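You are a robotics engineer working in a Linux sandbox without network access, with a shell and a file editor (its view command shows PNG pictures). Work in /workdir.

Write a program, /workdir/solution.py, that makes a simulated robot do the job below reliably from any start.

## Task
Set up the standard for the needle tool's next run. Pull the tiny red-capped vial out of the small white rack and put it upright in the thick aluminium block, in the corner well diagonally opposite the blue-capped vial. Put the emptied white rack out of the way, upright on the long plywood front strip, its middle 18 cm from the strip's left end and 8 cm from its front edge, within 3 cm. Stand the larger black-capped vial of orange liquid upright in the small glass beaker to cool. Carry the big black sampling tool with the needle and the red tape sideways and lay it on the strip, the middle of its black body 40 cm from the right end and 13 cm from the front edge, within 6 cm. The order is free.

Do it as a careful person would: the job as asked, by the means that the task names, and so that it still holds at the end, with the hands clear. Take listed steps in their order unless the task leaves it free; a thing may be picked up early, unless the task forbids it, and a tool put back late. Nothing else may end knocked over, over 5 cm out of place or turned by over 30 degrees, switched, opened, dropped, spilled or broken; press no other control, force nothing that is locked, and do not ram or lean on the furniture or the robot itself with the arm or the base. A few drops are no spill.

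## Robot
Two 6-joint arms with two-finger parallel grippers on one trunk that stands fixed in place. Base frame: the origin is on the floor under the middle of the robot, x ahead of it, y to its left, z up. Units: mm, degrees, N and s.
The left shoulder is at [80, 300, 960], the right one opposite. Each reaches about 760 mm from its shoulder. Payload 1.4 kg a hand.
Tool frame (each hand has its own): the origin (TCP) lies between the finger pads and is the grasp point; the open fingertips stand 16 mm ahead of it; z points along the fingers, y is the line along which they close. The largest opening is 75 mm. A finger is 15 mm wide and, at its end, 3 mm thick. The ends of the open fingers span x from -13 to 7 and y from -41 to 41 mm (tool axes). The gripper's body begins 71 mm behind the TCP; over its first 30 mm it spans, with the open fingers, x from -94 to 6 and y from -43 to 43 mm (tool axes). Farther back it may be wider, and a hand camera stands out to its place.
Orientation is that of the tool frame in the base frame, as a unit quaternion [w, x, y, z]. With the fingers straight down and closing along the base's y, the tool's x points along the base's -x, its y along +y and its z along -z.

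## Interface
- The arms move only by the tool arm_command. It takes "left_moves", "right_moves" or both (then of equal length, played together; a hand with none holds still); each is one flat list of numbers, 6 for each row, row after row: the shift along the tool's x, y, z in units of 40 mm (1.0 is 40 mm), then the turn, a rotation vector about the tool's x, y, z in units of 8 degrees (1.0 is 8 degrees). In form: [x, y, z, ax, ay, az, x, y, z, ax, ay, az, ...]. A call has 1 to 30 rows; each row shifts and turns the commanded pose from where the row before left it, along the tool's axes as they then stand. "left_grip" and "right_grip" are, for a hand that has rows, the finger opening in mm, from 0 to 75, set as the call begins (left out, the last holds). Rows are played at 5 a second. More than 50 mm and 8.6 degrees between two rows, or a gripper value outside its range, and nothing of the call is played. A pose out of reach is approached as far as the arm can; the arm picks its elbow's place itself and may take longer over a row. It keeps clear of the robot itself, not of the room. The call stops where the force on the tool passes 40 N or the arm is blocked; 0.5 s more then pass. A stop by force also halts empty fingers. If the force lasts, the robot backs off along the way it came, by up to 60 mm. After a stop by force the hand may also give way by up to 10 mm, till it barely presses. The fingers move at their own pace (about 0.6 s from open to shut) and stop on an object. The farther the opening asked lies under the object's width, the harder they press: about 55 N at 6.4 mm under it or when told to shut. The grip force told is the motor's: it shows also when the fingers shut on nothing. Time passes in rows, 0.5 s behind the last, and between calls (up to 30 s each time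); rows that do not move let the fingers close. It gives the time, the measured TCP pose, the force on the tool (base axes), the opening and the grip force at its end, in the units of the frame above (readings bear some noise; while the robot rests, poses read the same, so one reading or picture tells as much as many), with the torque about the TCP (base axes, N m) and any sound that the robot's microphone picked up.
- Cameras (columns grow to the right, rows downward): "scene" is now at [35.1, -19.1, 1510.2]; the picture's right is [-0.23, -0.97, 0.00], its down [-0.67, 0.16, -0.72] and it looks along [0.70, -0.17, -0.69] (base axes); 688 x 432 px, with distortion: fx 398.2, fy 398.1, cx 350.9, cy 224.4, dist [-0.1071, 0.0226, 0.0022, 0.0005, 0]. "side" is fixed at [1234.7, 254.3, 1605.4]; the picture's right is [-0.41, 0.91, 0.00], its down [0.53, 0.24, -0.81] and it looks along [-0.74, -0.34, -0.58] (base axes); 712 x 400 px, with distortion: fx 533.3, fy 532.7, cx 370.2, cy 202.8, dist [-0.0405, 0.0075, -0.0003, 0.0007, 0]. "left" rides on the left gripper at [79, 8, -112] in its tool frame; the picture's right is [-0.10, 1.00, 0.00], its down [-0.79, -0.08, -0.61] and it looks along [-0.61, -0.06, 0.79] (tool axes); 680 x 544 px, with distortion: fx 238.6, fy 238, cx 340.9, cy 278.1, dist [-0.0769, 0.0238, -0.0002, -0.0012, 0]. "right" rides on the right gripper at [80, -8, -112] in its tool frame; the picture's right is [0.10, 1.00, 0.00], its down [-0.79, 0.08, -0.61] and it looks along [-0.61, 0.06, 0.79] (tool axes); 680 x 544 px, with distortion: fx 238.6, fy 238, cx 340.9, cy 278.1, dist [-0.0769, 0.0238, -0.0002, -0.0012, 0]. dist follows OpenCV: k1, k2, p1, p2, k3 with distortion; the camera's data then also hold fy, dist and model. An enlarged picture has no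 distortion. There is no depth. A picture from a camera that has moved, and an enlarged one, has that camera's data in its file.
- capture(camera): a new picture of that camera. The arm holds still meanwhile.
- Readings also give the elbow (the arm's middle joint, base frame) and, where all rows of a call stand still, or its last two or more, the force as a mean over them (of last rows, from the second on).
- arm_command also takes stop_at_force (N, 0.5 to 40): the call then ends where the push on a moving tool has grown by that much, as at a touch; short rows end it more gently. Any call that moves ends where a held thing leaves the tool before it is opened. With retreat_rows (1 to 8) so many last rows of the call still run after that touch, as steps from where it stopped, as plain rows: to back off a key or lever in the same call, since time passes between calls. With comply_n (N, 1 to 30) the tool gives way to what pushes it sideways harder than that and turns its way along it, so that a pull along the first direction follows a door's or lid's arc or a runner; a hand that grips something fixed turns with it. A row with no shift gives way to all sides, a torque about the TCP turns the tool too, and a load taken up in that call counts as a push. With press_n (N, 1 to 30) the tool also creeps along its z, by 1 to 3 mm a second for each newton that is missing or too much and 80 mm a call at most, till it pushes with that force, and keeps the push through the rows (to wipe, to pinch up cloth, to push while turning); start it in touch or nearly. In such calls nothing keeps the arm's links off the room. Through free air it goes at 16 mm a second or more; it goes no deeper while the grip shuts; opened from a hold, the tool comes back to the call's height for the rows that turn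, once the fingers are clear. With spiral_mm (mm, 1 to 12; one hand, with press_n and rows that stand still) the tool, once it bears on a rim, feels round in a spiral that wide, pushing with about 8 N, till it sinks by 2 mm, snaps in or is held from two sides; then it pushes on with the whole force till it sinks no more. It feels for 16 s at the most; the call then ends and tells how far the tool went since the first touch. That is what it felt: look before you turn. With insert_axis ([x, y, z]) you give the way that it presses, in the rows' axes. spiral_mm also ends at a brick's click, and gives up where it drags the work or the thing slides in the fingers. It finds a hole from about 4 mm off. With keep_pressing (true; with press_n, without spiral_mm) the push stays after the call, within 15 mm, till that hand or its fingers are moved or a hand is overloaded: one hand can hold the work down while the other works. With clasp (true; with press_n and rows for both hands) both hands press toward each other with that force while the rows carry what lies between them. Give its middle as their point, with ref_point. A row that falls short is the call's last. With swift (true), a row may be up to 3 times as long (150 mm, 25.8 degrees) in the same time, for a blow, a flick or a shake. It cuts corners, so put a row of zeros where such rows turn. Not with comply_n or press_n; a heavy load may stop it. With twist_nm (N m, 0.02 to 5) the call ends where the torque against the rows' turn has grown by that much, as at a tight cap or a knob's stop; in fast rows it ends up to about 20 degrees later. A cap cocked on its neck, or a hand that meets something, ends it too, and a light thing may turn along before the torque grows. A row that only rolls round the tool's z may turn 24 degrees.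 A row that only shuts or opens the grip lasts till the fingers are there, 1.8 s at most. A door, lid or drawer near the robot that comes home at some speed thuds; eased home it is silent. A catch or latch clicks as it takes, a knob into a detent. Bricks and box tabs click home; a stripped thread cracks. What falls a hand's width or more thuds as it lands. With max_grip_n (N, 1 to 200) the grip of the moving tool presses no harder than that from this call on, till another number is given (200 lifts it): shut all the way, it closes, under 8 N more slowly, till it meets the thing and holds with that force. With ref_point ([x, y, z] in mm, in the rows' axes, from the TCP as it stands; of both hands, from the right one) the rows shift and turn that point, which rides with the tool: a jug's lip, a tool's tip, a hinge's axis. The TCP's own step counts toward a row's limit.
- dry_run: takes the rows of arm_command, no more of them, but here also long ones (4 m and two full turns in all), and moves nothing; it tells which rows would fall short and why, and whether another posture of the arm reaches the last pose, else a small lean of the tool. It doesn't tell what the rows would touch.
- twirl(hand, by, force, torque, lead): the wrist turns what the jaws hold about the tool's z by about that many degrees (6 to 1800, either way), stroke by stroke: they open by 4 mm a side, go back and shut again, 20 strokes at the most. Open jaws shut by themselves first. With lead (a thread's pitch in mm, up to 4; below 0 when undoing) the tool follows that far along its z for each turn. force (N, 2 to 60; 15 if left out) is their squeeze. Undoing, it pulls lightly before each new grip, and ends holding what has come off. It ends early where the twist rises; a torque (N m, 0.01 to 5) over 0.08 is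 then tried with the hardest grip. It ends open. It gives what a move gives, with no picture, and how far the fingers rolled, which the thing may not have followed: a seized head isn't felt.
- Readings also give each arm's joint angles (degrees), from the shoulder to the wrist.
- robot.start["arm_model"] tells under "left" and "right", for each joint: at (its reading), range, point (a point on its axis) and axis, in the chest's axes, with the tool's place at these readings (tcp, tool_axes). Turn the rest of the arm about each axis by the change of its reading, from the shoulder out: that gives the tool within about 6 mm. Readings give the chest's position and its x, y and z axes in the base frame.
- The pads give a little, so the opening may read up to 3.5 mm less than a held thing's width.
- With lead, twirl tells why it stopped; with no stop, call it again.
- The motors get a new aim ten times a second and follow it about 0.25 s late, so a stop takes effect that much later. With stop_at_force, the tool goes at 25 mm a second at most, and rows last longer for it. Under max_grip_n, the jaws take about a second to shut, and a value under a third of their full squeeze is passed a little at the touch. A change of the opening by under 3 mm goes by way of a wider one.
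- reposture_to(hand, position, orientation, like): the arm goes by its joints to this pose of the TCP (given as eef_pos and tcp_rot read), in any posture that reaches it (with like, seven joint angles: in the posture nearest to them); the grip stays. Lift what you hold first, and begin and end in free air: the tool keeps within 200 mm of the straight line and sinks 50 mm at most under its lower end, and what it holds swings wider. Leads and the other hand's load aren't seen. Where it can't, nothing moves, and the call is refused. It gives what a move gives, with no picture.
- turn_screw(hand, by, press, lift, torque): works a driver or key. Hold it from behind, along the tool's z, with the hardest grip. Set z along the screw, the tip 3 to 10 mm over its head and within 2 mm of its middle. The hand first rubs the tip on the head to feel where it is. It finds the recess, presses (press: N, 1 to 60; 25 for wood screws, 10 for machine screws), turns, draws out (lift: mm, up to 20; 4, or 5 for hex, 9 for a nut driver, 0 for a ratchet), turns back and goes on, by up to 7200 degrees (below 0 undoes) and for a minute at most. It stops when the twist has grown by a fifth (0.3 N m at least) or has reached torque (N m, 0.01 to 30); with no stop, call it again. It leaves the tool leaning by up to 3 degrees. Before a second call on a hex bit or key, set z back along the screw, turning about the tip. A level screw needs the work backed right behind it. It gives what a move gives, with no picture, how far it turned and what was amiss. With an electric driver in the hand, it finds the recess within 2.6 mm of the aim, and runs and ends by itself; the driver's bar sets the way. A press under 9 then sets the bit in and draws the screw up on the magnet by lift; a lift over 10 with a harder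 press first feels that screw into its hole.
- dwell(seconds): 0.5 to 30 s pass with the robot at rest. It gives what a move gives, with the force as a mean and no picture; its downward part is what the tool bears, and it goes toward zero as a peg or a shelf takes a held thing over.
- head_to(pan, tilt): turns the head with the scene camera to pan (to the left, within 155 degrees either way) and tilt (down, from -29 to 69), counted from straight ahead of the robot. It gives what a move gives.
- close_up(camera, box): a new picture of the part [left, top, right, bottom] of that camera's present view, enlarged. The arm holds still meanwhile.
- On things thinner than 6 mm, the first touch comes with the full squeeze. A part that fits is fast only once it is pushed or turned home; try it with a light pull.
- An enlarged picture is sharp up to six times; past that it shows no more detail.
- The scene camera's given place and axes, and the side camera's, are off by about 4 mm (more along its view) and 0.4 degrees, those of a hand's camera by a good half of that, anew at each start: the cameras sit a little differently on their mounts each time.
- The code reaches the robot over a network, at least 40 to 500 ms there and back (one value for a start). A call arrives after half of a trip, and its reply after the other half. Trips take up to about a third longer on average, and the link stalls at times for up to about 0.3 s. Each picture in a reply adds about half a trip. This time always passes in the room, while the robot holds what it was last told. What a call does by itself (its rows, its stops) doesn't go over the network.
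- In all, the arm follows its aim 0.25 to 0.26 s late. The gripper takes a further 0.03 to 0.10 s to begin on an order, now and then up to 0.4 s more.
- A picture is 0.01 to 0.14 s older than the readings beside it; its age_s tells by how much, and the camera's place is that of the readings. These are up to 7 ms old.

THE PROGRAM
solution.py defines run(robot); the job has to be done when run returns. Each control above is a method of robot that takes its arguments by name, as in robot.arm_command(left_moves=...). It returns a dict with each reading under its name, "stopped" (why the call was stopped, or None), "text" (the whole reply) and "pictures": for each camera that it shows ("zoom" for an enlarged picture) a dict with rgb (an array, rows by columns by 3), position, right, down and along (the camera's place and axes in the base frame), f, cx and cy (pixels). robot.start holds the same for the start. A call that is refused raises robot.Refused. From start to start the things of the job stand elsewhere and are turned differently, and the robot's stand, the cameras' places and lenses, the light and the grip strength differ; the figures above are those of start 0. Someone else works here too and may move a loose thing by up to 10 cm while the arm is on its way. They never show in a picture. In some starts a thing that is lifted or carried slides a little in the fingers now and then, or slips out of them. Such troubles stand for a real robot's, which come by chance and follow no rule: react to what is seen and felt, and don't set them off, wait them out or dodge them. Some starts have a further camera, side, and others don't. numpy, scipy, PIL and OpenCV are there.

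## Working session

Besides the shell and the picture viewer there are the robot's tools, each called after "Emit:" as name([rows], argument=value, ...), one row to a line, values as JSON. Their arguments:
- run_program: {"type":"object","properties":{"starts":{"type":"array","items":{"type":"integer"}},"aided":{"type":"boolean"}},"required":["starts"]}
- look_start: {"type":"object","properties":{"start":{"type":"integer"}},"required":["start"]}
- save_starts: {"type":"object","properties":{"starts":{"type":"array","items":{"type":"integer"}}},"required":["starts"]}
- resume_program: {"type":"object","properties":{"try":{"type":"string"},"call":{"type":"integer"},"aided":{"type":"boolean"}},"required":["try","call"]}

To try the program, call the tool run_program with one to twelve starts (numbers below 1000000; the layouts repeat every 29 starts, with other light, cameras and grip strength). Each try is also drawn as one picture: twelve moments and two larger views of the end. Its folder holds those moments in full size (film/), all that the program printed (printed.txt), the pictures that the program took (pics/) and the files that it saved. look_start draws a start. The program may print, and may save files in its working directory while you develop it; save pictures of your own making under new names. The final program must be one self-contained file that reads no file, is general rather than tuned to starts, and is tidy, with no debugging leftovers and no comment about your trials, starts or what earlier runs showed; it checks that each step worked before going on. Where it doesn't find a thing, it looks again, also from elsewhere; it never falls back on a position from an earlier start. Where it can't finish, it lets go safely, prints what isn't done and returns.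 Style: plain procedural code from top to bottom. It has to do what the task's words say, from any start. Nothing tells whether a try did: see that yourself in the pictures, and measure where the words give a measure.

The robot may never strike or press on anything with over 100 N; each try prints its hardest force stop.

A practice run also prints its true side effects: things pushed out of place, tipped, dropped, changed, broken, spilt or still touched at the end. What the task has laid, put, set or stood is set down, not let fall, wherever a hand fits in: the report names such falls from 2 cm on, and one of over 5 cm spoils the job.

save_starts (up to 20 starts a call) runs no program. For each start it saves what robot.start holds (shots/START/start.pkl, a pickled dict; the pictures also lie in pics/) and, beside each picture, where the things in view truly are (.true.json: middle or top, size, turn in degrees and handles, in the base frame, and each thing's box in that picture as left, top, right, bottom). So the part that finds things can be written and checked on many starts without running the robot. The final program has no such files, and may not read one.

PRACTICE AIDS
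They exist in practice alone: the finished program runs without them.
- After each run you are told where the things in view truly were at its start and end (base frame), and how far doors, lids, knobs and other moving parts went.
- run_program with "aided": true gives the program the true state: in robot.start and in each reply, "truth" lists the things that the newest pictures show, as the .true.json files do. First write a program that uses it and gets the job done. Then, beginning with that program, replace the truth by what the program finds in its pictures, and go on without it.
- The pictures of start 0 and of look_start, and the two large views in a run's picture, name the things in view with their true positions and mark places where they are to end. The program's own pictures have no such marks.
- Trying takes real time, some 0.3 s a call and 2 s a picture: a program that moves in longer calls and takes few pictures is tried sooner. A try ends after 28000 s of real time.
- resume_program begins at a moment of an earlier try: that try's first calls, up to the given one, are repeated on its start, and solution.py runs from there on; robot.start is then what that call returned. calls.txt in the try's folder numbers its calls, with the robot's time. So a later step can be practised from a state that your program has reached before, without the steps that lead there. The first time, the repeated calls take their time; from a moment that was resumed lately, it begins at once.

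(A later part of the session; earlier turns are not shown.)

```bash
cd /workdir; cat src/g_find.py src/h_plan.py src/m_hold.py
```

```text
# ---------------------------------------------------------------- where the things are

def extent(parts, pose):
    return place(np.concatenate([corners for _, corners, _ in parts]), pose)


def strip_ranges():
    left, right = state.things['left end'], state.things['right end']
    return (left[0], left[0] + STRIP_DEPTH), (right[1], left[1])


def find_in(view, name, xs, ys):
    """Search a head camera's view for a thing. Gives its pose, or None."""
    look = LOOKS[name]
    step = 3.0 if name == 'tool body' or 'end' in name else 2.0
    for pose, score in search(view, look.marks, xs, ys, look.yaws, step):
        if score < look.likeness:
            break
        if name in ('rack', 'beaker') and distance(pose, state.things['block']) < 65:
            continue
        pose, _, share = fit(view, look.parts, pose, free=(1, 1, len(look.yaws) > 1, 0),
                             reaches=(3, 2) if len(look.parts) > 2 else (8, 5, 3))
        say('find', name, pose, float(score), float(share), true_xy(name) - pose[:2])  #DEBUG
        if share > look.share:
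            return pose
    return None


def find(names, aims, ranges=None):
    """Look for things with the head camera, from one direction after another, and note their poses."""
    missing = list(names)
    for aim in aims:
        view = head_look([600, aim, TABLE])
        for name in list(missing):
            pose = find_in(view, name, *(ranges or strip_ranges()))
            if pose is not None:
                state.things[name] = pose
                missing.remove(name)
        if not missing:
            return view
    raise Trouble('the %s is not to be seen' % missing[0])


def find_strip():
    for aim in (350, 500, 200, 650):
        left = find_in(head_look([600, aim, TABLE]), 'left end', (300, 700), (250, 900))
        if left is None:
            continue
        x, y = left[0], left[1] - STRIP_LENGTH
        right = find_in(head_look([600, -aim, TABLE]), 'right end', (x - 20, x + 20), (y - 45, y + 45))
        if right is not None:
            state.things.update({'left end': left, 'right end': right})
            return
    raise Trouble('the strip is not to be seen')


def find_small(*names):
    return find(names, state.things['left end'][1] - np.array([300, 500, 100, 700]))


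def find_tool():
    """Find the tool's black body, then its exact pose from its screw heads."""
    look = LOOKS['tool']
    for aims in ((600, 400), (400, 800), (800, 1000), (200, 1000)):
        view = find(['tool body'], state.things['right end'][1] + np.array(aims))
        rough = state.things.pop('tool body')
        view = enlarge(view, extent(TOOL_BODY, rough), 1.3)
        pose, score = next(search(view, look.marks, rough[0] + [-35, 35], rough[1] + [-35, 35], rough[2] + look.yaws, 1.0))
        pose, _, share = fit(view, look.parts, pose, free=(1, 1, 1, 0), reaches=(2, 1.5))
        say('find tool', pose, float(score), float(share), true_xy('tool') - pose[:2])  #DEBUG
        if score > look.likeness:
            state.things['tool'] = pose
            return
    raise Trouble('the tool is not to be seen clearly')


def inspect(name):
    """An enlarged view of a thing from the head camera, with the thing's pose as that view shows it."""
    look, pose = LOOKS[name], state.things[name]
    corners = extent(look.parts, pose)
    view = enlarge(head_look(corners.mean(0)), np.r_[corners, corners + 25 * UP], 1.3)
    shift = align(view, look.parts, pose, 7, 1)
    seen_at, rise, share = fit(view, look.parts, pose + [shift[0], shift[1], 0], -shift[2], (1, 1, len(look.yaws) > 1, 0), (2, 1.5, 1))
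    say('inspect', name, seen_at - pose, float(rise), float(share))  #DEBUG
    view.position = view.position + np.r_[pose[:2] - seen_at[:2], rise]
    return view


def sight(arm, name, parts=None, wide=False):
    """See a thing with the hand camera, and learn from it where the hand truly is. Gives the enlarged view."""
    pose, look = state.things[name], LOOKS[name]
    parts = parts or look.parts
    free = (1, 1, len(look.yaws) > 1, 1)
    view = hand_look(arm)
    shift = align(view, parts + (TOOL_BODY if name == 'tool' else []), pose, *((36, 2) if wide else (7, 1)))
    seen_at, rise, share = fit(view, parts, pose + [shift[0], shift[1], 0], -shift[2], free, (2, 1.5))
    if name != 'beaker':
        corners = extent(parts, seen_at) - rise * UP
        view = enlarge(view, np.r_[corners, corners + 25 * UP] if name in ('rack', 'block') else corners, 1.15)
        seen_at, rise, share = fit(view, parts, seen_at, rise, free, (2, 1.2, 1, 0.7))
    correction = np.r_[pose[:2] - seen_at[:2], rise]
    if name == 'beaker':
        way = place([0, 0, BEAKER_FLOOR], pose) - correction - view.position
        correction = correction - way * rise / way[2]
    say('sight', name, correction, 'yaw %.1f' % (seen_at[2] - pose[2]), float(share), 'shift', arm.shift + correction)  #DEBUG
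    if share < min(look.share, 0.6) or np.abs((arm.shift + correction)[:2]).max() > 40:
        raise Trouble('the %s is not where it was' % name)
    arm.shift = arm.shift + correction
    view.position = view.position + correction
    pose[2] = seen_at[2]
    return view


def strongest(view, tint, points):
    """Which of the points shows a colour most, and how strongly."""
    around = np.asarray(points)[:, None] + ring([0, 0, 0], 4.5, 12)
    strength = np.median(sampled(colour(view, tint), project(view, around)), axis=1)
    return strength.argmax(), strength.max()


# ---------------------------------------------------------------- choosing how to hold the hand

# Outlines on the table as rounded boxes: middle (x, y), half sizes (x, y), rounding, and the top's height.
BULK = {
    'rack': [(0, 0, 49, 31, 0, RACK_TOP)],
    'block': [(0, 0, 43, 64, 0, BLOCK_TOP)],
    'orange vial': [(0, 0, 0, 0, 11, GLASS_TOP)],
    'beaker': [(0, 0, 0, 0, 33, GLASS_TOP + 7)],
    'tool': [(10, -34, 57, 122, 0, TOOL_TOP + 7), (0, 0, 43, 56, 0, TOOL_TOP + 35), (63, -63, 33, 13, 0, TOOL_TOP + 22),
             (-64, 20, 18, 45, 0, TOOL_TOP), (51, -205, 0, 50, 4, TABLE + 28)],
}


def hand_spheres(arm, width):
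    """The parts of the hand that hang lowest, as spheres (x, y, z, radius) in tool axes."""
    fingers = [(x, side * (width / 2 + thick), z, 1) for side in (-1, 1)
               for z, bulge, back in ((16, 3, -6), (0, 7, -22), (-20, 15, -42), (-40, 24, -56), (-60, 28, -56))
               for thick in (0, bulge) for x in (6, back)]
    body = [(x, y, z, 2) for x in (6, -45, -94) for y in (-43, 0, 43) for z in (-71, -101)]
    stalk = [(x, 8 * arm.side * x / 87, -126, 7) for x in (20, 40, 60)]
    return np.array(fingers + body + stalk + [(87, 8 * arm.side, -122, 18)], float)


def gap_to(points, name):
    local = (points - place([0, 0, 0], state.things[name])) @ yawed(state.things[name][2])
    gaps = []
    for x, y, half_x, half_y, rounding, top in BULK[name]:
        beside = np.linalg.norm(np.maximum(abs(local[:, :2] - [x, y]) - [half_x, half_y], 0), axis=1) - rounding
        above = local[:, 2] - top
        gaps.append(np.where((beside > 0) & (above > 0), np.hypot(beside, above), np.maximum(beside, above)))
    return np.min(gaps, 0)


def clearance(arm, tcp, axes, width, target):
    """How far the hand keeps from the strip and from all things; its fingers may come close to the target."""
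    spheres = hand_spheres(arm, width)
    points, behind = tcp + spheres[:, :3] @ axes.T, spheres[:, 2] < -50
    gaps = [(np.maximum(points[:, 2] - TABLE, state.things['left end'][0] - points[:, 0]) - spheres[:, 3])[behind]]
    for name in BULK:
        if name in state.things:
            gaps.append((gap_to(points, name) - spheres[:, 3])[behind | (name != target)])
    return np.concatenate(gaps).min()


def sight_line(arm, tcp, axes, point):
    """How far the hand camera's line of sight to a point passes from the beaker."""
    camera = tcp + axes @ [79, 8 * arm.side, -112]
    return gap_to(camera + np.linspace(0, 1, 20)[:, None] * (point - camera), 'beaker').min()


def bearing(arm, point):
    return np.degrees(np.arctan2(point[1] - arm.root[1], point[0] - arm.root[0]))


def best_heading(arm, point, held_at, lean, width, target, headings=None):
    """The heading that suits best to bring a point of the hand to a point in the room, and how well it suits."""
    best = -np.inf, None
    straight = bearing(arm, point)
    for heading in straight + np.arange(-48, 49, 2) if headings is None else headings:
        axes = hand_axes(lean, heading)
        tcp = point - axes @ held_at
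        if reachable(arm, tcp, axes, MAX_STRETCH - 3) and reachable(arm, tcp + 30 * UP, axes):
            merit = min(clearance(arm, tcp, axes, width, target), 16) - 0.06 * abs(heading - straight)
            if target == 'block':
                merit += 0.4 * min(sight_line(arm, tcp + 20 * UP, axes, point - 11 * UP), 16)
            best = max(best, (merit, heading), key=lambda entry: entry[0])
    return best[1], best[0]


def best_hold(arm, visits, held_at, width, leans):
    """One lean of the fingers for all visits (point, target, headings or None), and a heading for each visit."""
    options = []
    for lean in leans:
        choices = [best_heading(arm, point, held_at, lean, width, target, headings) for point, target, headings in visits]
        merits = [merit for _, merit in choices]
        options.append((min(merits) + 0.3 * sum(merits) - 0.1 * abs(lean - 45), lean, [heading for heading, _ in choices]))
    merit, lean, headings = max(options, key=lambda entry: entry[0])
    say('hold', lean, np.array(headings), float(merit))  #DEBUG
    if not np.isfinite(merit):
        raise Trouble('the %s is out of reach' % ' or the '.join(visit[1] for visit in visits))
    return lean, headings


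def within_reach(arm, tcp, axes):
    """The same pose, with the fingers leaning forward as much more as the arm needs to get there."""
    across = np.cross(axes[:, 2], UP)
    for extra in range(25):
        leaned = turn(extra * across / np.linalg.norm(across)) @ axes
        if reachable(arm, tcp, leaned):
            return tcp, leaned
    raise Trouble('a pose is out of reach')



def level_ahead(axes):
    way = axes[:, 2] * [1, 1, 0]
    return way / np.linalg.norm(way)


def free_way(arm, tcp, axes):
    """How far the hand and its load keep from all things."""
    load = tcp + arm.load[:, :3] @ axes.T
    gaps = [(gap_to(load, name) - arm.load[:, 3]).min() for name in BULK if name in state.things and len(load)]
    return min([clearance(arm, tcp, axes, opening(arm), None), *gaps])


def travel(arm, tcp, axes, grip=None, pace=22, margin=12):
    """Go up, across and down to a pose, no higher than it takes to clear everything."""
    start, start_axes = true_pose(arm)
    tcp, axes = within_reach(arm, tcp, axes)
    shares = np.linspace(0, 1, int(np.linalg.norm(tcp - start) / 15) + 3)
    for height in np.arange(min(start[2], tcp[2]), TABLE + 250, 6):
        poses = [within_reach(arm, np.maximum(start + s * (tcp - start), [-np.inf, -np.inf, height]),
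                              start_axes @ turn(s * turn_of(start_axes.T @ axes))) for s in shares]
        if min(free_way(arm, *pose) for pose in poses) > margin:
            break
    say('travel', tcp, 'height', float(height), level=2)  #DEBUG
    waypoints = line(arm, (start, start_axes), poses[0]) + [joints_for(arm, *pose) for pose in poses] + line(arm, poses[-1], (tcp, axes))
    run_through(arm, np.array(waypoints) + arm.trim, pace, grip)


# ---------------------------------------------------------------- taking and setting down

def unfold(arm, point):
    if true_pose(arm)[0][2] > TABLE + 200:
        swing(arm, folded(bearing(arm, point)))


def calibrate(arm):
    """Learn how the hand camera sits on its mount, from the fingertips seen against bare plywood."""
    end = state.things[arm.name + ' end']
    for inward in (0, 60, -30, 120):
        tcp = np.array([end[0] - 20, end[1] - arm.side * (inward + (100 if arm.side > 0 else 200)), TABLE + 100])
        unfold(arm, tcp)
        travel(arm, tcp, hand_axes(12, 0 if arm.side > 0 else -15), grip=65)
        set_grip(arm, 65)
        tcp, axes = true_pose(arm)
        parts = fingertips(opening(arm))
        view = enlarge(hand_view(arm, take(arm.name)), tcp + extent(parts, (0, 0, 0)) @ axes.T, 1.3)
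        view.position, view.axes = (view.position - tcp) @ axes, view.axes @ axes
        shift = align(view, parts, np.zeros(3), 11, 0.8)
        pose, rise, share = fit(view, parts, np.r_[shift[:2], 0], -shift[2], (1, 1, 0, 1), (1.5, 1, 0.7, 0.5))
        say('mount', arm.name, np.array2string(np.r_[pose[:2], -rise], precision=2), float(share))  #DEBUG
        if share > 0.5:
            arm.mount = np.r_[pose[:2], -rise]
            return


def reach_for(arm, name, tcp, axes, width):
    """Bring the open fingers just over a grasp pose, steering by the hand camera."""
    unfold(arm, tcp)
    travel(arm, tcp + 65 * UP - 30 * level_ahead(axes), axes, width)
    sight(arm, name, wide=True)
    go(arm, *within_reach(arm, tcp + 25 * UP, axes), tolerance=2.5)
    return sight(arm, name)


def check_grip(arm, width):
    if not abs(opening(arm) - width) < 2.5:
        raise Trouble('the fingers do not hold it')


def grasp(arm, width, force):
    set_grip(arm, 0, max_grip_n=force)
    say('grasp', float(opening(arm)), float(state.reading[arm.name + '_grip_force']))  #DEBUG
    check_grip(arm, width)


def touch_down(arm, tcp, axes, pace=3):
    """Lower the hand to where its load should come to stand, and on until a light press moves it no further."""
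    arm.balance = np.zeros(3)
    for deeper in (3, 8, 13, 18):
        move(arm, tcp - deeper * UP, axes, pace)
        bear(arm, -0.5)
        height = true_pose(arm)[0][2]
        bear(arm, -1.2)
        say('down', deeper, float(height - tcp[2]), true_pose(arm)[0] - tcp)  #DEBUG
        if height - true_pose(arm)[0][2] < 1.5:
            return true_pose(arm)[0][2] - tcp[2]
        bear(arm, 0)
    raise Trouble('the load finds nothing to stand on')


def release(arm, width, rise=45):
    """Stop pressing, open the fingers and take them away upward."""
    tcp, axes = true_pose(arm)
    play(arm, np.linspace(arm.aim, read_joints(arm) + arm.trim, 4)[1:], weights=np.linspace(arm.weight, 0, 4)[1:])
    set_grip(arm, width, max_grip_n=200)
    arm.load = np.zeros((0, 4))
    move(arm, *within_reach(arm, tcp + rise * UP - 0.3 * rise * level_ahead(axes), axes), pace=8)


def load_up(arm, name, points, radius):
    tcp, axes = true_pose(arm)
    arm.load = np.c_[(np.array(points) - tcp) @ axes, np.full(len(points), radius)]
    state.things.pop(name, None)
```

```bash
cd /workdir; cat src/n_steps.py src/o_tool.py src/z_run.py src/y_debug.py
```

```text
# ---------------------------------------------------------------- the orange vial

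def cool_orange_vial(arm):
    held_at = np.array([1.0, 0, 8])
    cap = place([0, 0, GLASS_TOP - 5.5], state.things['orange vial'])
    cap_in_beaker = place([0, 0, cap[2] + 4], state.things['beaker'])
    lean, headings = best_hold(arm, [(cap, 'orange vial', None), (cap_in_beaker, 'beaker', None)], held_at, 40, range(34, 60, 3))
    axes = hand_axes(lean, headings[0])
    reach_for(arm, 'orange vial', cap - axes @ held_at, axes, 44)
    go(arm, cap - axes @ held_at, axes, pace=6)
    snap(arm, 'opre', cylinder(*cap[:2], 20, 905, 990))  #DEBUG
    grasp(arm, 20.3, 30)
    snap(arm, 'ogrip', cylinder(*cap[:2], 20, 905, 990))  #DEBUG
    tcp, axes = true_pose(arm)
    held_at = (cap - tcp) @ axes * [1, 0, 1]
    load_up(arm, 'orange vial', [cap - 57 * UP, cap - 30 * UP], 11)
    move(arm, *within_reach(arm, tcp + 20 * UP, axes), pace=6)
    axes = yawed(headings[1] - headings[0]) @ axes
    tcp = cap_in_beaker - axes @ held_at
    travel(arm, tcp + 85 * UP - 45 * level_ahead(axes), axes, pace=15)
    check_grip(arm, 20.3)
    DBG.tag = 'beaker'  #DEBUG
    sight(arm, 'beaker', wide=True)
    snap(arm, 'oheld', true_pose(arm)[0] + cylinder(0, 0, 20, -80, 10))  #DEBUG
    go(arm, *within_reach(arm, tcp + 85 * UP, axes), tolerance=2.5)
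    go(arm, tcp + 8 * UP, axes, pace=8, tolerance=2)
    touch_down(arm, tcp, axes)
    snap(arm, 'odown', cylinder(*cap_in_beaker[:2], 30, 905, 990))  #DEBUG
    release(arm, 31)
    snap(arm, 'odone', cylinder(*cap_in_beaker[:2], 30, 905, 990))  #DEBUG
    tell('orange vial'); tell('beaker')  #DEBUG


# ---------------------------------------------------------------- the red vial

CORNER_WELLS = grid((-27, 27), (-45, 45), BLOCK_TOP)


def target_well(view):
    """The corner well diagonally opposite the blue cap, in the block's frame."""
    caps = CORNER_WELLS + (WELL_FLOOR + SMALL_VIAL - BLOCK_TOP) * UP
    index, strength = strongest(view, 'blue', place(caps, state.things['block']))
    say('blue', index, float(strength))  #DEBUG
    return CORNER_WELLS[index] * [-1, -1, 1]


def red_hole():
    caps = RACK_HOLES + (RED_TOP - RACK_TOP) * UP
    index, strength = strongest(inspect('rack'), 'red', place(caps, state.things['rack']))
    say('red', index, float(strength))  #DEBUG
    return caps[index] - 3 * UP


def move_red_vial(arm):
    held_at = np.array([1.5, 0, 9])
    well, hole = target_well(inspect('block')), red_hole()
    cap_in_well = well + (WELL_FLOOR + SMALL_VIAL - 3 - BLOCK_TOP) * UP
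    cap = place(hole, state.things['rack'])
    lean, headings = best_hold(arm, [(cap, 'rack', None), (place(cap_in_well, state.things['block']), 'block', None)],
                               held_at, 30, range(40, 68, 2))
    axes = hand_axes(lean, headings[0])
    DBG.tag = 'rack'  #DEBUG
    reach_for(arm, 'rack', cap - axes @ held_at, axes, 30)
    cap = place(hole, state.things['rack'])
    go(arm, cap - axes @ held_at, axes, pace=6, tolerance=0.9)
    sight(arm, 'rack')
    settle(arm, cap - axes @ held_at, axes, tolerance=0.9)
    snap(arm, 'rpre', cylinder(*cap[:2], 12, 905, 950))  #DEBUG
    grasp(arm, 11.7, 30)
    snap(arm, 'rgrip', cylinder(*cap[:2], 12, 905, 950))  #DEBUG
    tcp, axes = true_pose(arm)
    held_at = (cap - tcp) @ axes
    say('held_at', held_at)  #DEBUG
    held_at[1] = 0
    load_up(arm, None, [cap - 26 * UP], 6)
    move(arm, *within_reach(arm, tcp + 32 * UP, axes), pace=4)
    snap(arm, 'rheld', true_pose(arm)[0] + cylinder(0, 0, 12, -45, 5))  #DEBUG
    tell('rack')  #DEBUG
    axes = yawed(headings[1] - headings[0]) @ axes
    tcp = place(cap_in_well, state.things['block']) - axes @ held_at
    travel(arm, tcp + 50 * UP, axes, pace=15)
    check_grip(arm, 11.7)
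    DBG.tag = 'block'  #DEBUG
    sight(arm, 'block', wide=True)
    go(arm, place(cap_in_well, state.things['block']) - axes @ held_at + 29 * UP, axes, pace=6, tolerance=1.5)
    sight(arm, 'block')
    tcp = place(cap_in_well, state.things['block']) - axes @ held_at
    for ahead, aside in ((-1.5, 0), (-3.7, 0), (0.7, 0), (-1.5, 1.6), (-1.5, -1.6), (3, 0), (-6, 0), (-3.5, 1.6), (-3.5, -1.6), (0.5, 1.6), (0.5, -1.6)):
        aim = tcp + ahead * level_ahead(axes) + aside * axes[:, 1]
        go(arm, aim + 27 * UP, axes, pace=4, tolerance=0.8)
        snap(arm, 'rover', place(well, state.things['block']) + cylinder(0, 0, 12, -5, 45)); tell('red'); say('over', true_pose(arm)[0] - aim)  #DEBUG
        move(arm, aim + 9 * UP, axes, pace=2.5)
        say('enter', ahead, aside, true_pose(arm)[0] - aim)  #DEBUG
        if true_pose(arm)[0][2] < tcp[2] + 17 and touch_down(arm, aim, axes) < 6:
            break
        bear(arm, 0)
    else:
        raise Trouble('the red-capped vial does not go into the well')
    snap(arm, 'rdown', place(well, state.things['block']) + cylinder(0, 0, 12, -5, 45))  #DEBUG
    tell('red')  #DEBUG
    release(arm, 24)
    snap(arm, 'rdone', place(well, state.things['block']) + cylinder(0, 0, 12, -5, 45))  #DEBUG
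    tell('red')  #DEBUG


# ---------------------------------------------------------------- the rack

def rack_goal():
    return np.r_[state.things['left end'][:2] + [80, -180], 0]


def clear_rack_away(arm):
    held_at, grip_point = np.array([6.0, 0, 16]), np.array([-20, 0, TABLE + 5])
    pose, goal = state.things['rack'], rack_goal()
    lean, _ = best_hold(arm, [(place(grip_point, pose), 'rack', [pose[2]]), (place(grip_point, goal), 'rack', [0])],
                        held_at, 75, range(30, 62, 2))
    axes = hand_axes(lean, pose[2])
    DBG.tag = 'rack2'  #DEBUG
    reach_for(arm, 'rack', place(grip_point, pose) - axes @ held_at, axes, 75)
    axes = hand_axes(lean, pose[2])
    go(arm, place(grip_point, pose) - axes @ held_at, axes, pace=6, tolerance=1.5)
    grasp(arm, 61.5, 30)
    snap(arm, 'kgrip')  #DEBUG
    tcp, axes = true_pose(arm)
    load_up(arm, 'rack', place(grid((-41, 0, 41), (-23, 23), TABLE + 8), pose), 8)
    move(arm, *within_reach(arm, tcp + 18 * UP, axes), pace=6)
    tcp, axes = place((tcp - place([0, 0, 0], pose)) @ yawed(pose[2]), goal), yawed(-pose[2]) @ axes
    travel(arm, tcp + 18 * UP, axes, pace=15, margin=5)
    check_grip(arm, 61.5)
    snap(arm, 'kheld')  #DEBUG
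    go(arm, tcp + 10 * UP, axes, pace=6, tolerance=2.5)
    touch_down(arm, tcp, axes)
    release(arm, 75)
    state.things['rack'] = goal
    snap(arm, 'kdone')  #DEBUG
    tell('rack')  #DEBUG


# ---------------------------------------------------------------- the sampling tool

TOOL_WEIGHT = 10.0
TOOL_BALANCE = np.array([12, -30, TABLE + 28])
FINGER_CORNER = np.array([6.0, 0, 16])


def tab_points_away(pose):
    return abs(wrapped(pose[2])) < 90


def tool_goal():
    """The tool's pose where it is to lie, square to the strip."""
    yaw = 0 if tab_points_away(state.things['tool']) else 180
    return np.r_[state.things['right end'][:2] + [130, 400] - place(TOOL_MIDDLE, (0, 0, yaw))[:2], yaw]


def tab_hold(pose, lean):
    """The hand's pose on the tool's mounting tab. Where that points away, the fingers have to clear the vials' cradle."""
    axes, slant = hand_axes(lean, wrapped(pose[2], 180)), np.radians(lean)
    along = 39 + 17.5 * np.tan(slant) + 3 / np.cos(slant) if tab_points_away(pose) else 54
    return place([along, -63, TOOL_TOP + 9], pose) - axes @ FINGER_CORNER, axes


def tab_lean(arm, *poses):
    """The best lean at which the hand reaches the tab in all these poses of the tool, or None."""
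    for lean in range(45, 61) if tab_points_away(poses[0]) else range(60, 24, -1):
        if all(reachable(arm, tcp + 10 * UP, axes) for tcp, axes in (tab_hold(pose, lean) for pose in poses)):
            return lean
    return None


def draw_tool_nearer(arm):
    """Pinch the near corner of the cradle's end wall, and slide the tool until its tab is well within reach."""
    pose = state.things['tool']
    way = np.r_[arm.root[:2] - pose[:2], 0] / np.linalg.norm(arm.root[:2] - pose[:2])
    distance = next((d for d in range(10, 160, 5) if tab_lean(arm, pose + d * way)), 150) + 15

    def wall_hold():
        axes = hand_axes(50, pose[2])
        return place([-40, -52.5, TOOL_TOP + 27], pose) - 16 * axes[:, 2], axes

    tcp, axes = wall_hold()
    travel(arm, tcp + 25 * UP - 15 * level_ahead(axes), axes, grip=22)
    sight(arm, 'tool')
    tcp, axes = wall_hold()
    go(arm, tcp - 8 * axes[:, 2], axes, pace=6)
    move(arm, tcp + 1.5 * axes[:, 2], axes, pace=3)
    snap(arm, 'wpre', tcp + box((-25, 35), (-25, 25), -25, 25)); say('wall', distance, (true_pose(arm)[0] - tcp) @ axes); side('wall', tcp, 100)  #DEBUG
    grasp(arm, 5.5, 200)
    tcp = true_pose(arm)[0]
    go(arm, tcp + distance * way, axes, pace=5, tolerance=4, tries=2)
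    pose[:2] += (true_pose(arm)[0] - tcp)[:2]
    say('drawn', true_pose(arm)[0] - tcp, float(opening(arm))); side('wall', tcp, 100); tell('tool')  #DEBUG
    release(arm, 22)


def carry_tool(arm):
    pose = state.things['tool']
    for attempt in range(3):
        axes = hand_axes(45, wrapped(pose[2], 180))
        tcp = place([0, -63, TOOL_TOP + 100], pose) - (0 if tab_points_away(pose) else 80) * level_ahead(axes)
        unfold(arm, tcp)
        travel(arm, tcp, axes, grip=45)
        sight(arm, 'tool', wide=True)
        if tab_lean(arm, pose - [-5, 0, 0]):
            break
        draw_tool_nearer(arm)
    goal = tool_goal()
    goal[0] -= next((short for short in range(0, 35, 5) if tab_lean(arm, pose + [5, 0, 0], goal + [5 - short, 0, 0])), 0)
    lean = tab_lean(arm, pose + [5, 0, 0], goal + [5, 0, 0])
    if not lean:
        raise Trouble('the tool is out of reach')
    tcp, axes = tab_hold(pose, lean)
    go(arm, tcp + 45 * UP - 20 * level_ahead(axes), axes, tolerance=3)
    sight(arm, 'tool')
    tcp, axes = tab_hold(pose, lean)
    go(arm, tcp + 15 * UP, axes, pace=8, tolerance=2.5)
    go(arm, tcp, axes, pace=5, tolerance=1.3)
    say('tab', lean, true_pose(arm)[0] - tcp); snap(arm, 'tpre', tcp + box((-25, 35), (-25, 25), -25, 25)); tell('tool')  #DEBUG
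    grasp(arm, 25.7, 200)
    tcp, axes = true_pose(arm)
    arm.balance = (place(TOOL_BALANCE, pose) - tcp) @ axes
    turned = yawed(goal[2] - pose[2])
    end, end_axes = place((tcp - place([0, 0, 0], pose)) @ yawed(pose[2]), goal), turned @ axes
    lift = 52 * UP - (22 if tab_points_away(pose) else 0) * level_ahead(axes)
    across = line(arm, (tcp + lift, axes), (end + turned @ lift, end_axes))
    path = [*(joints_for(arm, tcp + share * lift, axes) for share in (0, 0, 0, 0, 0.1, 0.3, 0.6, 1)),
            *np.array(across)[np.linspace(0, len(across) - 1, min(len(across), 16)).astype(int)],
            *(joints_for(arm, end + share * turned @ lift, end_axes) for share in (0.7, 0.4, 0.2, 0.1, 0, 0))]
    shares = np.r_[0.15, 0.3, 0.45, 0.6, 0.8, 0.95, np.ones(len(path) - 10), 0.9, 0.8, 0.6, 0.4]
    play(arm, np.array(path) + arm.trim, weights=TOOL_WEIGHT * shares, stop_at_force=40)
    say('carried', true_pose(arm)[0] - end, err(arm), float(opening(arm))); side('lift', tcp, 250); tell('tool')  #DEBUG
    check_grip(arm, 25.7)
    for weight in (0, -3, -6):
        bear(arm, weight)
        say('lowered', weight, true_pose(arm)[0] - end, err(arm), float(opening(arm))); side('lift', tcp, 250); tell('tool')  #DEBUG
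        if true_pose(arm)[0][2] < end[2] + 4:
            break
    bear(arm, 0)
    release(arm, 45)


# ---------------------------------------------------------------- the whole job

def orange_vial_in_beaker():
    find_small('block', 'rack', 'orange vial')
    if distance(state.things['orange vial'], state.things['beaker']) < 22:
        return True
    find_small('beaker')
    return False


def red_vial_in_block():
    find_small('block', 'rack')
    view = inspect('block')
    well = target_well(view)
    _, strength = strongest(view, 'red', [place(well + (WELL_FLOOR + SMALL_VIAL - BLOCK_TOP) * UP, state.things['block'])])
    say('red in well', float(strength))  #DEBUG
    return strength > 0.4


def rack_out_of_the_way():
    find_small('rack')
    return distance(state.things['rack'], rack_goal()) < 18


def tool_laid_aside():
    find_tool()
    return distance(state.things['tool'], tool_goal()) < 42


def let_go(arm):
    """Set down whatever the hand holds, and take the hand away."""
    tcp, axes = true_pose(arm)
    if tcp[2] < TABLE + 200:
        release(arm, min(opening(arm) + 15, 75), rise=60)


def see_to(arm, step, is_done):
    """Try a step until the head camera shows it done. Tells whether it is."""
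    for attempt in range(5):
        try:
            DBG.tag = 'check'  #DEBUG
            if is_done():
                return True
            if attempt < 4:
                DBG.tag = step.__name__[:4]  #DEBUG
                step(arm)
        except Trouble as trouble:
            print('%s: %s.' % (step.__name__.replace('_', ' '), trouble))
            say('TROUBLE', trouble)  #DEBUG
            for n in ('red', 'orange vial', 'beaker', 'rack', 'block', 'tool'): tell(n)  #DEBUG
            if len(arm.load): snap(arm, 'trouble'); raise  #DEBUG
            let_go(arm)
        park(arm)
    return False


def run(robot):
    state.robot, state.reading = robot, robot.start
    left, right = state.arms['left'], state.arms['right'] = new_arm('left', 1), new_arm('right', -1)
    park(left)
    park(right)
    find_strip()
    find_small('block', 'rack', 'beaker', 'orange vial')
    find_tool()
    DBG.tag = 'mount'  #DEBUG
    for arm in (left, right):
        calibrate(arm)
        park(arm)
    for arm, step, is_done in ((left, cool_orange_vial, orange_vial_in_beaker), (left, move_red_vial, red_vial_in_block),
                               (left, clear_rack_away, rack_out_of_the_way), (right, carry_tool, tool_laid_aside)):
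        if not see_to(arm, step, is_done):
            print('Not done: %s.' % step.__name__.replace('_', ' '))

import pickle
np.set_printoptions(precision=1, suppress=True, linewidth=200)
DBG = SimpleNamespace(n=0, tag='survey', truth={}, options={})
def say(*a, level=1):
    s = ' '.join('%.2f' % x if isinstance(x, float) else str(x) for x in a)
    open('log.txt', 'a').write('%.0f %s\n' % (state.reading['clock'], s))
    if level == 0: print(s)
def log(kind, name, cmd, meas, r):
    seen(r)
    open('moves.txt', 'a').write('%.1f %s off %s q %s tcp %s op %.1f %.0f F %s %s\n' % (r['clock'], name[0], np.array2string(cmd - meas, precision=2), np.array2string(meas, precision=2), r[name + '_eef_pos'], r[name + '_opening'], r[name + '_grip_force'], r[name + '_wrist_force'], (r['stopped'] or '')[:60] + str(r.get('sound') or '')))
def truth(name=None):
    for t in (state.robot.start.get('truth') or []) if not DBG.truth else []: DBG.truth[t['name']] = t
    return DBG.truth if name is None else DBG.truth.get(name)
def seen(r):
    truth()
    for t in r.get('truth') or []:
        o = DBG.truth.get(t['name'])
        if o and t['name'] in TN.values() and 'centre' in t and np.linalg.norm(np.subtract(t['centre'], o['centre'])) > 6:
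            say('MOVED', t['name'], o['centre'], '->', t['centre'], t.get('yaw'), t.get('tilt'))
        DBG.truth[t['name']] = t
    return r
def keep(view):
    d = dict(vars(view)); d['rgb'] = cv2.imencode('.png', view.rgb[:, :, ::-1])[1]; d['truth'] = dict(truth()); d['clock'] = state.reading['clock']
    d['arms'] = {k: dict(vars(a), pose=true_pose(a), opening=opening(a)) for k, a in state.arms.items()}; d['things'] = dict(state.things)
    pickle.dump(d, open('v%03d_%s_%s.pkl' % (DBG.n, DBG.tag, getattr(view, 'camera', 'scene') + ('' if view.dist.any() else 'Z')), 'wb')); say('view', DBG.n, DBG.tag, level=2); DBG.n += 1
    return view
def start(robot):
    state.robot, state.reading = robot, robot.start
    state.arms = {'left': new_arm('left', 1), 'right': new_arm('right', -1)}
    return state.arms['left'], state.arms['right']
TN = {'rack': 'white vial rack', 'block': 'front right well of the vial block', 'orange vial': 'reaction vial', 'beaker': 'small beaker', 'tool': 'needle sampling tool', 'tool body': 'needle sampling tool', 'left end': 'plywood front strip', 'right end': 'plywood front strip', 'red': 'red-capped standard vial'}
def true_xy(n):
    t = truth(TN[n])
    if not t: return np.full(2, np.nan)
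    c = np.array(t.get('centre') or t['top'], float)[:2]
    if n.startswith('tool'): return place([10.2, 56.6, 0], [c[0], c[1], t['yaw']])[:2]
    return c + {'block': [27, 45], 'left end': [-131, 635], 'right end': [-131, -645]}.get(n, [0, 0])
def tell(n):
    t = truth(TN[n]); say('TRUTH', n, t and {k: t[k] for k in t if k in ('centre', 'top', 'yaw', 'tilt')})
def snap(arm, tag, pts=None):
    old = DBG.tag; DBG.tag = tag
    v = keep(hand_view(arm, take(arm.name)))
    if pts is not None: enlarge(v, pts, 1.0)
    DBG.tag = old
def side(tag, c, r):
    if 'side' not in state.robot.start['pictures']: take('scene'); return
    v = as_view(state.robot.start['pictures']['side']); px = project(v, c); w = r * 533 / np.linalg.norm(c - v.position)
    w = max(w, 60); p = seen(state.robot.close_up(camera='side', box=[int(px[0] - w), int(px[1] - w * .56), int(px[0] + w), int(px[1] + w * .56)]))['pictures']['zoom']
    v = as_view(p); v.camera = 'sidescene'; old = DBG.tag; DBG.tag = tag; keep(v); DBG.tag = old
def fingershot(arm, tag):
    p = state.robot.close_up(camera=arm.name, box=[256, 208, 426, 344])['pictures']['zoom']
    v = as_view(p); t, A = read_pose(arm); v.position = (v.position - t) @ A; v.axes = v.axes @ A; v.w = opening(arm); v.camera = arm.name
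    old = DBG.tag; DBG.tag = tag; keep(v); DBG.tag = old
def err(arm):
    (p, a), (q, b) = arm.command, read_pose(arm); return '%.0fmm %.1fdeg' % (np.linalg.norm(p - q), np.linalg.norm(turn_of(a @ b.T)))
```

View /workdir/start0/pics/000_scene.png

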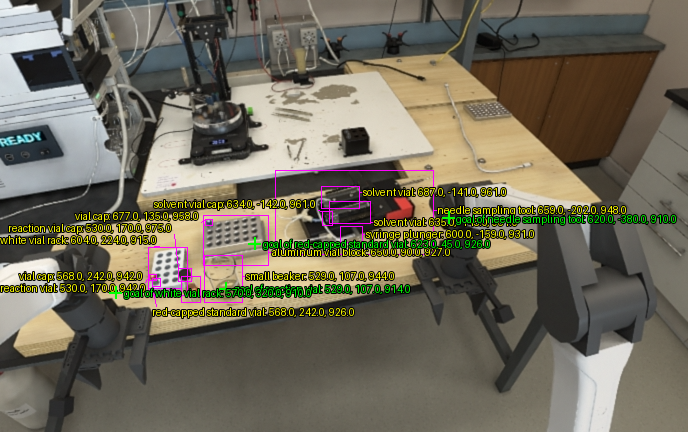

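```bash
cd /workdir; ls runs | tail -25; cat lg.sh; cat runs/027_start20/printed.txt | tail -20; ./lg.sh 027_start20 0 999 "view|look|settle|travel" | tail -40
```

```text
022_start14
023_start14
024_start14
024_start7
025_start7
026_start1
026_start2
026_start3
026_start4
026_start6
026_start7
026_start8
026_start9
027_start10
027_start11
027_start12
027_start13
027_start15
027_start16
027_start17
027_start18
027_start19
027_start20
027_start21
027_start22
#!/bin/bash
# lg.sh run from to
awk -v a=$2 -v b=$3 '$1>=a && $1<=b' runs/$1/log.txt | grep -v -E " view | look | travel ${4:+|$4}" | sed "s/'//g; s/\.0,/,/g; s/\.0\]/]/g" | cut -c1-${W:-150}
  File "solution.py", line 1302, in run
    if not see_to(arm, step, is_done):
           ~~~~~~^^^^^^^^^^^^^^^^^^^^
  File "solution.py", line 1277, in see_to
    step(arm)
    ~~~~^^^^^
  File "solution.py", line 1062, in clear_rack_away
    travel(arm, tcp + 18 * UP, axes, pace=15, margin=5)
    ~~~~~~^^^^^^^^^^^^^^^^^^^^^^^^^^^^^^^^^^^^^^^^^^^^^
  File "solution.py", line 855, in travel
    run_through(arm, np.array(waypoints) + arm.trim, pace, grip)
    ~~~~~~~~~~~^^^^^^^^^^^^^^^^^^^^^^^^^^^^^^^^^^^^^^^^^^^^^^^^^
  File "solution.py", line 176, in run_through
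    play(arm, np.array([np.interp(stations, along, column) for column in points.T]).T, grip, **options)
    ~~~~^^^^^^^^^^^^^^^^^^^^^^^^^^^^^^^^^^^^^^^^^^^^^^^^^^^^^^^^^^^^^^^^^^^^^^^^^^^^^^^^^^^^^^^^^^^^^^^
  File "solution.py", line 165, in play
    raise Trouble('the %s arm was stopped' % arm.name)
<run_path>.Trouble: the left arm was stopped
128 hold 44 [  7.5 -26.1] 27.42
149 sight rack [-0.6 -8.   1.7] yaw 0.5 0.91 shift [ 3.4 -6.7  4.9]
153 sight rack [ 1.8 -1.5  0.5] yaw -0.1 0.87 shift [ 5.3 -8.2  5.4]
164 sight rack [0.8 1.  0.2] yaw -0.2 0.76 shift [ 6.1 -7.2  5.6]
178 grasp 11.80 25.80
178 held_at [ 3.4  1.4 10.7]
182 MOVED red-capped standard vial [606, 371, 926] -> [605, 371, 955] -90.00 1
182 TRUTH rack {centre: [641, 353, 915], yaw: -90, tilt: 0}
188 MOVED red-capped standard vial [605, 371, 956] -> [571, 56, 996] -123.00 1
188 sight block [-4.3  6.3  0.7] yaw 0.3 0.63 shift [ 1.8 -1.   6.3]
196 MOVED red-capped standard vial [571, 56, 996] -> [575, 45, 967] -124.00 1
205 sight block [-0.2 -0.6 -0.8] yaw -0.3 0.70 shift [ 1.6 -1.5  5.5]
209 TRUTH red {centre: [572, 45, 967], yaw: -124, tilt: 1}
209 over [ 0.5  0.3 26.7]
214 MOVED red-capped standard vial [572, 45, 967] -> [573, 44, 949] -124.00 1
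214 enter -1.50 0 [-0.1 -1.3  7.6]
216 MOVED red-capped standard vial [573, 44, 949] -> [574, 44, 942] -124.00 1
219 down 3 0.18 [ 0.7 -0.5  0.1]
219 TRUTH red {centre: [574, 44, 942], yaw: -124, tilt: 1}
226 TRUTH red {centre: [574, 44, 942], yaw: -124, tilt: 0}
235 find block [598.5  93.9  -0.1] 0.93 0.68 [ 1.5 -3.9]
235 find rack [638.3 353.1   0.4] 0.97 1.00 [ 2.7 -0.1]
235 inspect block [ 4.4 -1.8  0.3] 5.00 0.61
235 blue 3 1.24
235 red in well 0.88
235 find rack [638.3 353.1   0.2] 0.96 1.00 [ 2.7 -0.1]
235 hold 44 [0.2 0. ] 25.04
249 sight rack [ 2.3 -5.1  0.5] yaw 0.1 1.00 shift [ 3.9 -6.7  6. ]
260 sight rack [ 1.7 -0.8 -0.6] yaw 0.1 0.83 shift [ 5.6 -7.4  5.3]
269 grasp 61.40 27.30
271 MOVED white vial rack [641, 352, 915] -> [640, 352, 927] -89.00 1
275 MOVED white vial rack [640, 352, 927] -> [575, 337, 915] -89.00 0
275 STOP left stopped in row 17 (left hand): the held thing left the tool; the commanded pose is now the measured one
275 TROUBLE the left arm was stopped
275 TRUTH red {centre: [574, 44, 942], yaw: -124, tilt: 0}
275 TRUTH orange vial {centre: [477, 23, 946], yaw: -106, tilt: 0}
275 TRUTH beaker {centre: [470, 31, 944], yaw: 87, tilt: 0}
275 TRUTH rack {centre: [575, 337, 915], yaw: -89, tilt: 0}
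275 TRUTH block {top: [573, 45, 926], yaw: -90.0}
275 TRUTH tool {centre: [593, -235, 948], yaw: 168, tilt: 0}
```

```bash
cd /workdir; tail -7 runs/027_start20/moves.txt | sed 's/off .*tcp/tcp/' | cut -c1-170; echo; grep -n -B2 -A4 "left the tool\|held thing" runs/027_start11/moves.txt | sed 's/off .*tcp/tcp/' | cut -c1-170; echo; grep -h -E "^[0-9]+ (enter|grasp 1|held_at)" runs/027_start1[0-3]/log.txt | cut -c1-80; cat t25.py | head -40
```

```text
256.3 l tcp [618.5, 355.4, 967.1] op 75.0 0 F [-1.0, 0.2, 0.1] 
259.5 l tcp [617.8, 354.6, 964.1] op 75.0 0 F [-1.8, -0.6, -0.9] 
263.3 l tcp [616.3, 355.1, 943.1] op 75.0 0 F [3.6, 1.1, 1.9] 
266.4 l tcp [615.0, 355.9, 938.4] op 75.0 0 F [-0.5, -0.3, -0.7] 
269.0 l tcp [614.9, 355.6, 938.4] op 61.4 27 F [2.2, -0.3, -0.5] 
271.2 l tcp [613.4, 355.6, 951.8] op 61.4 28 F [7.5, 0.7, -2.4] 
275.3 l tcp [518.8, 331.3, 952.2] op 27.8 0 F [-5.5, -1.0, -1.6] stopped in row 17 (left hand): the held thing left the tool;

88-307.9 r tcp [529.1, -208.4, 975.6] op 44.7 0 F [0.0, 0.0, -0.4] 
89-309.9 r tcp [529.1, -209.0, 975.9] op 25.9 54 F [-0.2, 0.0, -0.5] 
90:315.8 r tcp [552.6, -212.1, 1099.0] op 0.2 41 F [0.8, 0.6, 2.1] stopped in row 8 (right hand): the held thing left the tool;
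91-317.0 r tcp [552.6, -212.1, 1099.0] op 0.2 41 F [-0.7, -0.3, 0.9] 
92-318.7 r tcp [552.6, -212.4, 1099.0] op 14.6 0 F [0.0, -0.3, 1.3] 
93-321.9 r tcp [535.1, -206.3, 1155.5] op 14.6 0 F [1.0, -1.5, -3.6] 
94-324.7 r tcp [353.7, -182.6, 1066.6] op 14.6 0 F [0.1, 1.0, 0.8] 

169 grasp 11.30 28.80
169 held_at [ 0.8 -0.3  7.7]
214 enter -1.50 0 [ 2.7 -1.  20.9]
242 enter -3.70 0 [ 1.9 -0.4 13. ]
150 grasp 11.20 30.00
150 held_at [ 0.3 -0.5  9. ]
203 enter -1.50 0 [ 0.6 -0.1  9.5]
181 grasp 11.50 25.80
181 held_at [1.  0.7 8.8]
225 enter -1.50 0 [ 3.6 -1.3 20.2]
241 enter -3.70 0 [ 4.8 -1.9 20.5]
252 enter 0.70 0 [ 4.3 -1.6 20.5]
263 enter -1.50 1.60 [ 5.3 -2.1 20.7]
280 enter -1.50 -1.60 [ 0.6 -0.4  4.5]
78 grasp 19.90 26.90
162 grasp 11.60 25.00
162 held_at [ 2.4 -0.9  9.2]
195 enter -1.50 0 [ 2.6 -0.6 20.4]
223 enter -3.70 0 [ 2.8  0.9 16.8]
exec(open('off.py').read())
import re
for d in sorted(glob.glob('runs/02[67]_start*'))+sorted(glob.glob('runs/'+sys.argv[1]+'_start*') if len(sys.argv)>1 else []):
    fs=sorted(glob.glob(d+'/v*rover_leftZ.pkl'))
    L=open(d+'/log.txt').read(); ent=re.findall(r'enter (\S+) (\S+) \[(.*?)\]',L)
    for f,e in list(zip(fs,ent))[:1]:
        v=lv(f); a=v.arms['left']; tcp,ax=a['pose']; w=tc(v,'front right well of the vial block'); c=tc(v,'red-capped standard vial')
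        ah=level_ahead(ax); lat=ax[:,1]
        wb=place([-27,-45,0],v.things['block']); cap=tcp+ax@a['load'][0,:3]+13*UP
        bel=cap-wb; tru=c-w
        # cap seen in the picture
        parts=[('red',cylinder(0,0,6.0,-3,3),ALL_ROUND)]
        print(d[5:],'head %.0f'%np.degrees(np.arctan2(ah[1],ah[0])),'believed %.1f %.1f'%(bel@ah,bel@lat),'true %.1f %.1f'%(tru@ah,tru@lat),'err %.1f %.1f'%((tru-bel)@ah,(tru-bel)@lat),'tilt',v.truth['red-capped standard vial']['tilt'],'tries',len(ent),'roll %.1f'%np.degrees(np.arcsin(lat[2])),'mount',a['mount'],re.search(r'held_at (.*)',L)[1])
```

```bash
cd /workdir; cat off.py; grep -h -E "sight tool|find tool|TROUBLE" runs/027_start22/log.txt | cut -c1-130; ls runs/027_start22 | grep carr; grep -h -E "^[0-9]+ (blue|red )" runs/02[67]*/log.txt | awk '{print $2,$(NF)}' | sort | awk '{a[$1]=a[$1]" "$2} END{for(k in a) print k,a[k]}' | cut -c1-700
```

```text
# offline helpers
import glob,pickle,sys,os
_src=''.join(open(f).read() for f in sorted(glob.glob('/workdir/src/[a-x]_*.py')))
exec(compile(_src,'src','exec'))
np.set_printoptions(precision=1,suppress=True,linewidth=200)
def say(*a,level=1): pass
def keep(v): return v
def lv(f):
    d=pickle.load(open(f,'rb')); d['rgb']=cv2.imdecode(d['rgb'],1)[:,:,::-1].copy(); d['file']=f; return SimpleNamespace(**d)
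def views(pat): return [lv(f) for f in sorted(glob.glob(pat))]
def tc(v,n):
    t=v.truth[n]; return np.array(t.get('centre') or t['top'],float)
def mont(ims,cols,out='/tmp/m.png',s=1.0,names=None):
    ims=[cv2.resize(i if i.ndim==3 else cv2.cvtColor(i,cv2.COLOR_GRAY2RGB),None,fx=s,fy=s,interpolation=cv2.INTER_AREA if s<1 else cv2.INTER_CUBIC) for i in ims]
    H=max(i.shape[0] for i in ims); W=max(i.shape[1] for i in ims); M=np.zeros((H*((len(ims)-1)//cols+1),W*cols,3),np.uint8)
    for k,i in enumerate(ims):
        y,x=k//cols*H,k%cols*W; M[y:y+i.shape[0],x:x+i.shape[1]]=i
        if names: cv2.putText(M,str(names[k]),(x+3,y+14),0,0.45,(255,255,0),1)
    cv2.imwrite(out,M[:,:,::-1])
def dots(v,P,col=(0,255,0),im=None):
    im=v.rgb.copy() if im is None else im
    for u,w in project(v,np.asarray(P,float).reshape(-1,3)):
        if abs(u)<5000 and abs(w)<5000: cv2.circle(im,(int(round(u*16)),int(round(w*16))),14,col,-1,cv2.LINE_AA,4)
    return im
def short(v): return v.file.split('runs/')[-1].replace('start','s').replace('.pkl','')
DBG=SimpleNamespace()
10 find tool body [658.5 -96.4  10.4] 0.77 0.54 [-0.3 -3.1]
10 find tool [656.5 -94.1   9.8] 1.00 0.94 [ 1.7 -5.4]
286 find tool body [658.9 -95.9  10.1] 0.76 0.54 [-0.7 -3.6]
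286 find tool [656.3 -94.1   9.8] 1.00 0.94 [ 1.9 -5.4]
300 sight tool [-25.7   4.2 -14.8] yaw 0.2 0.23 shift [-25.7   4.2 -14.8]
300 TROUBLE the tool is not where it was
316 find tool body [658.7 -95.5  10.1] 0.76 0.54 [-0.4 -4. ]
316 find tool [656.3 -94.1   9.8] 1.00 0.94 [ 1.9 -5.4]
328 sight tool [-23.8   3.7 -16.5] yaw 0.0 0.73 shift [-23.8   3.7 -16.5]
332 sight tool [1.9 0.1 1.9] yaw 0.0 0.67 shift [-21.9   3.7 -14.6]
365 sight tool [0.7 0.8 0.5] yaw -0.1 0.17 shift [-21.1   4.5 -14.1]
365 TROUBLE the tool is not where it was
381 find tool body [ 586.4 -120.4   21. ] 0.80 0.35 [22.8  5.9]
381 find tool [ 608.2 -108.9    9.1] 1.00 0.94 [ 1.1 -5.6]
392 sight tool [ 0.2  0.2 -1. ] yaw 0.2 0.88 shift [-21.7   4.  -15.6]
396 sight tool [-3.1  0.8 -1.3] yaw -0.1 0.72 shift [-24.8   4.7 -17. ]
445 find tool body [ 581.5 -243.2   11.1] 0.79 0.35 [25.7  1.8]
445 find tool [ 604.7 -236.1   -0.4] 1.00 0.89 [ 2.5 -5.3]
v068_carr_right.pkl
v069_carr_rightZ.pkl
v072_carr_right.pkl
v073_carr_rightZ.pkl
v074_carr_right.pkl
v075_carr_rightZ.pkl
v080_carr_right.pkl
v081_carr_rightZ.pkl
v084_carr_right.pkl
v085_carr_rightZ.pkl
v086_carr_right.pkl
v087_carr_rightZ.pkl
red  -0.03 -0.04 -0.06 -0.06 -0.06 -0.06 -0.06 -0.06 -0.07 -0.07 -0.07 -0.07 -0.07 -0.07 -0.07 -0.07 -0.07 -0.08 -0.08 -0.09 -0.09 0.79 0.82 0.83 0.83 0.84 0.85 0.85 0.86 0.86 0.86 0.86 0.86 0.87 0.87 0.87 0.87 0.88 0.88 0.88 0.88 0.89 0.89 0.89 0.89 0.89 0.89 0.90 0.90 0.90 0.90 0.91 0.91 0.91 0.91 0.91 0.92 0.92 0.92 0.93 0.94
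blue  1.09 1.09 1.15 1.17 1.18 1.18 1.19 1.19 1.19 1.19 1.19 1.19 1.19 1.20 1.21 1.21 1.21 1.21 1.21 1.21 1.22 1.22 1.22 1.22 1.22 1.22 1.22 1.22 1.22 1.22 1.23 1.23 1.23 1.23 1.23 1.23 1.23 1.23 1.23 1.23 1.24 1.24 1.24 1.24 1.24 1.24 1.24 1.24 1.24 1.24 1.24 1.24 1.25 1.25 1.25 1.25 1.26 1.26 1.26 1.26 1.28
```

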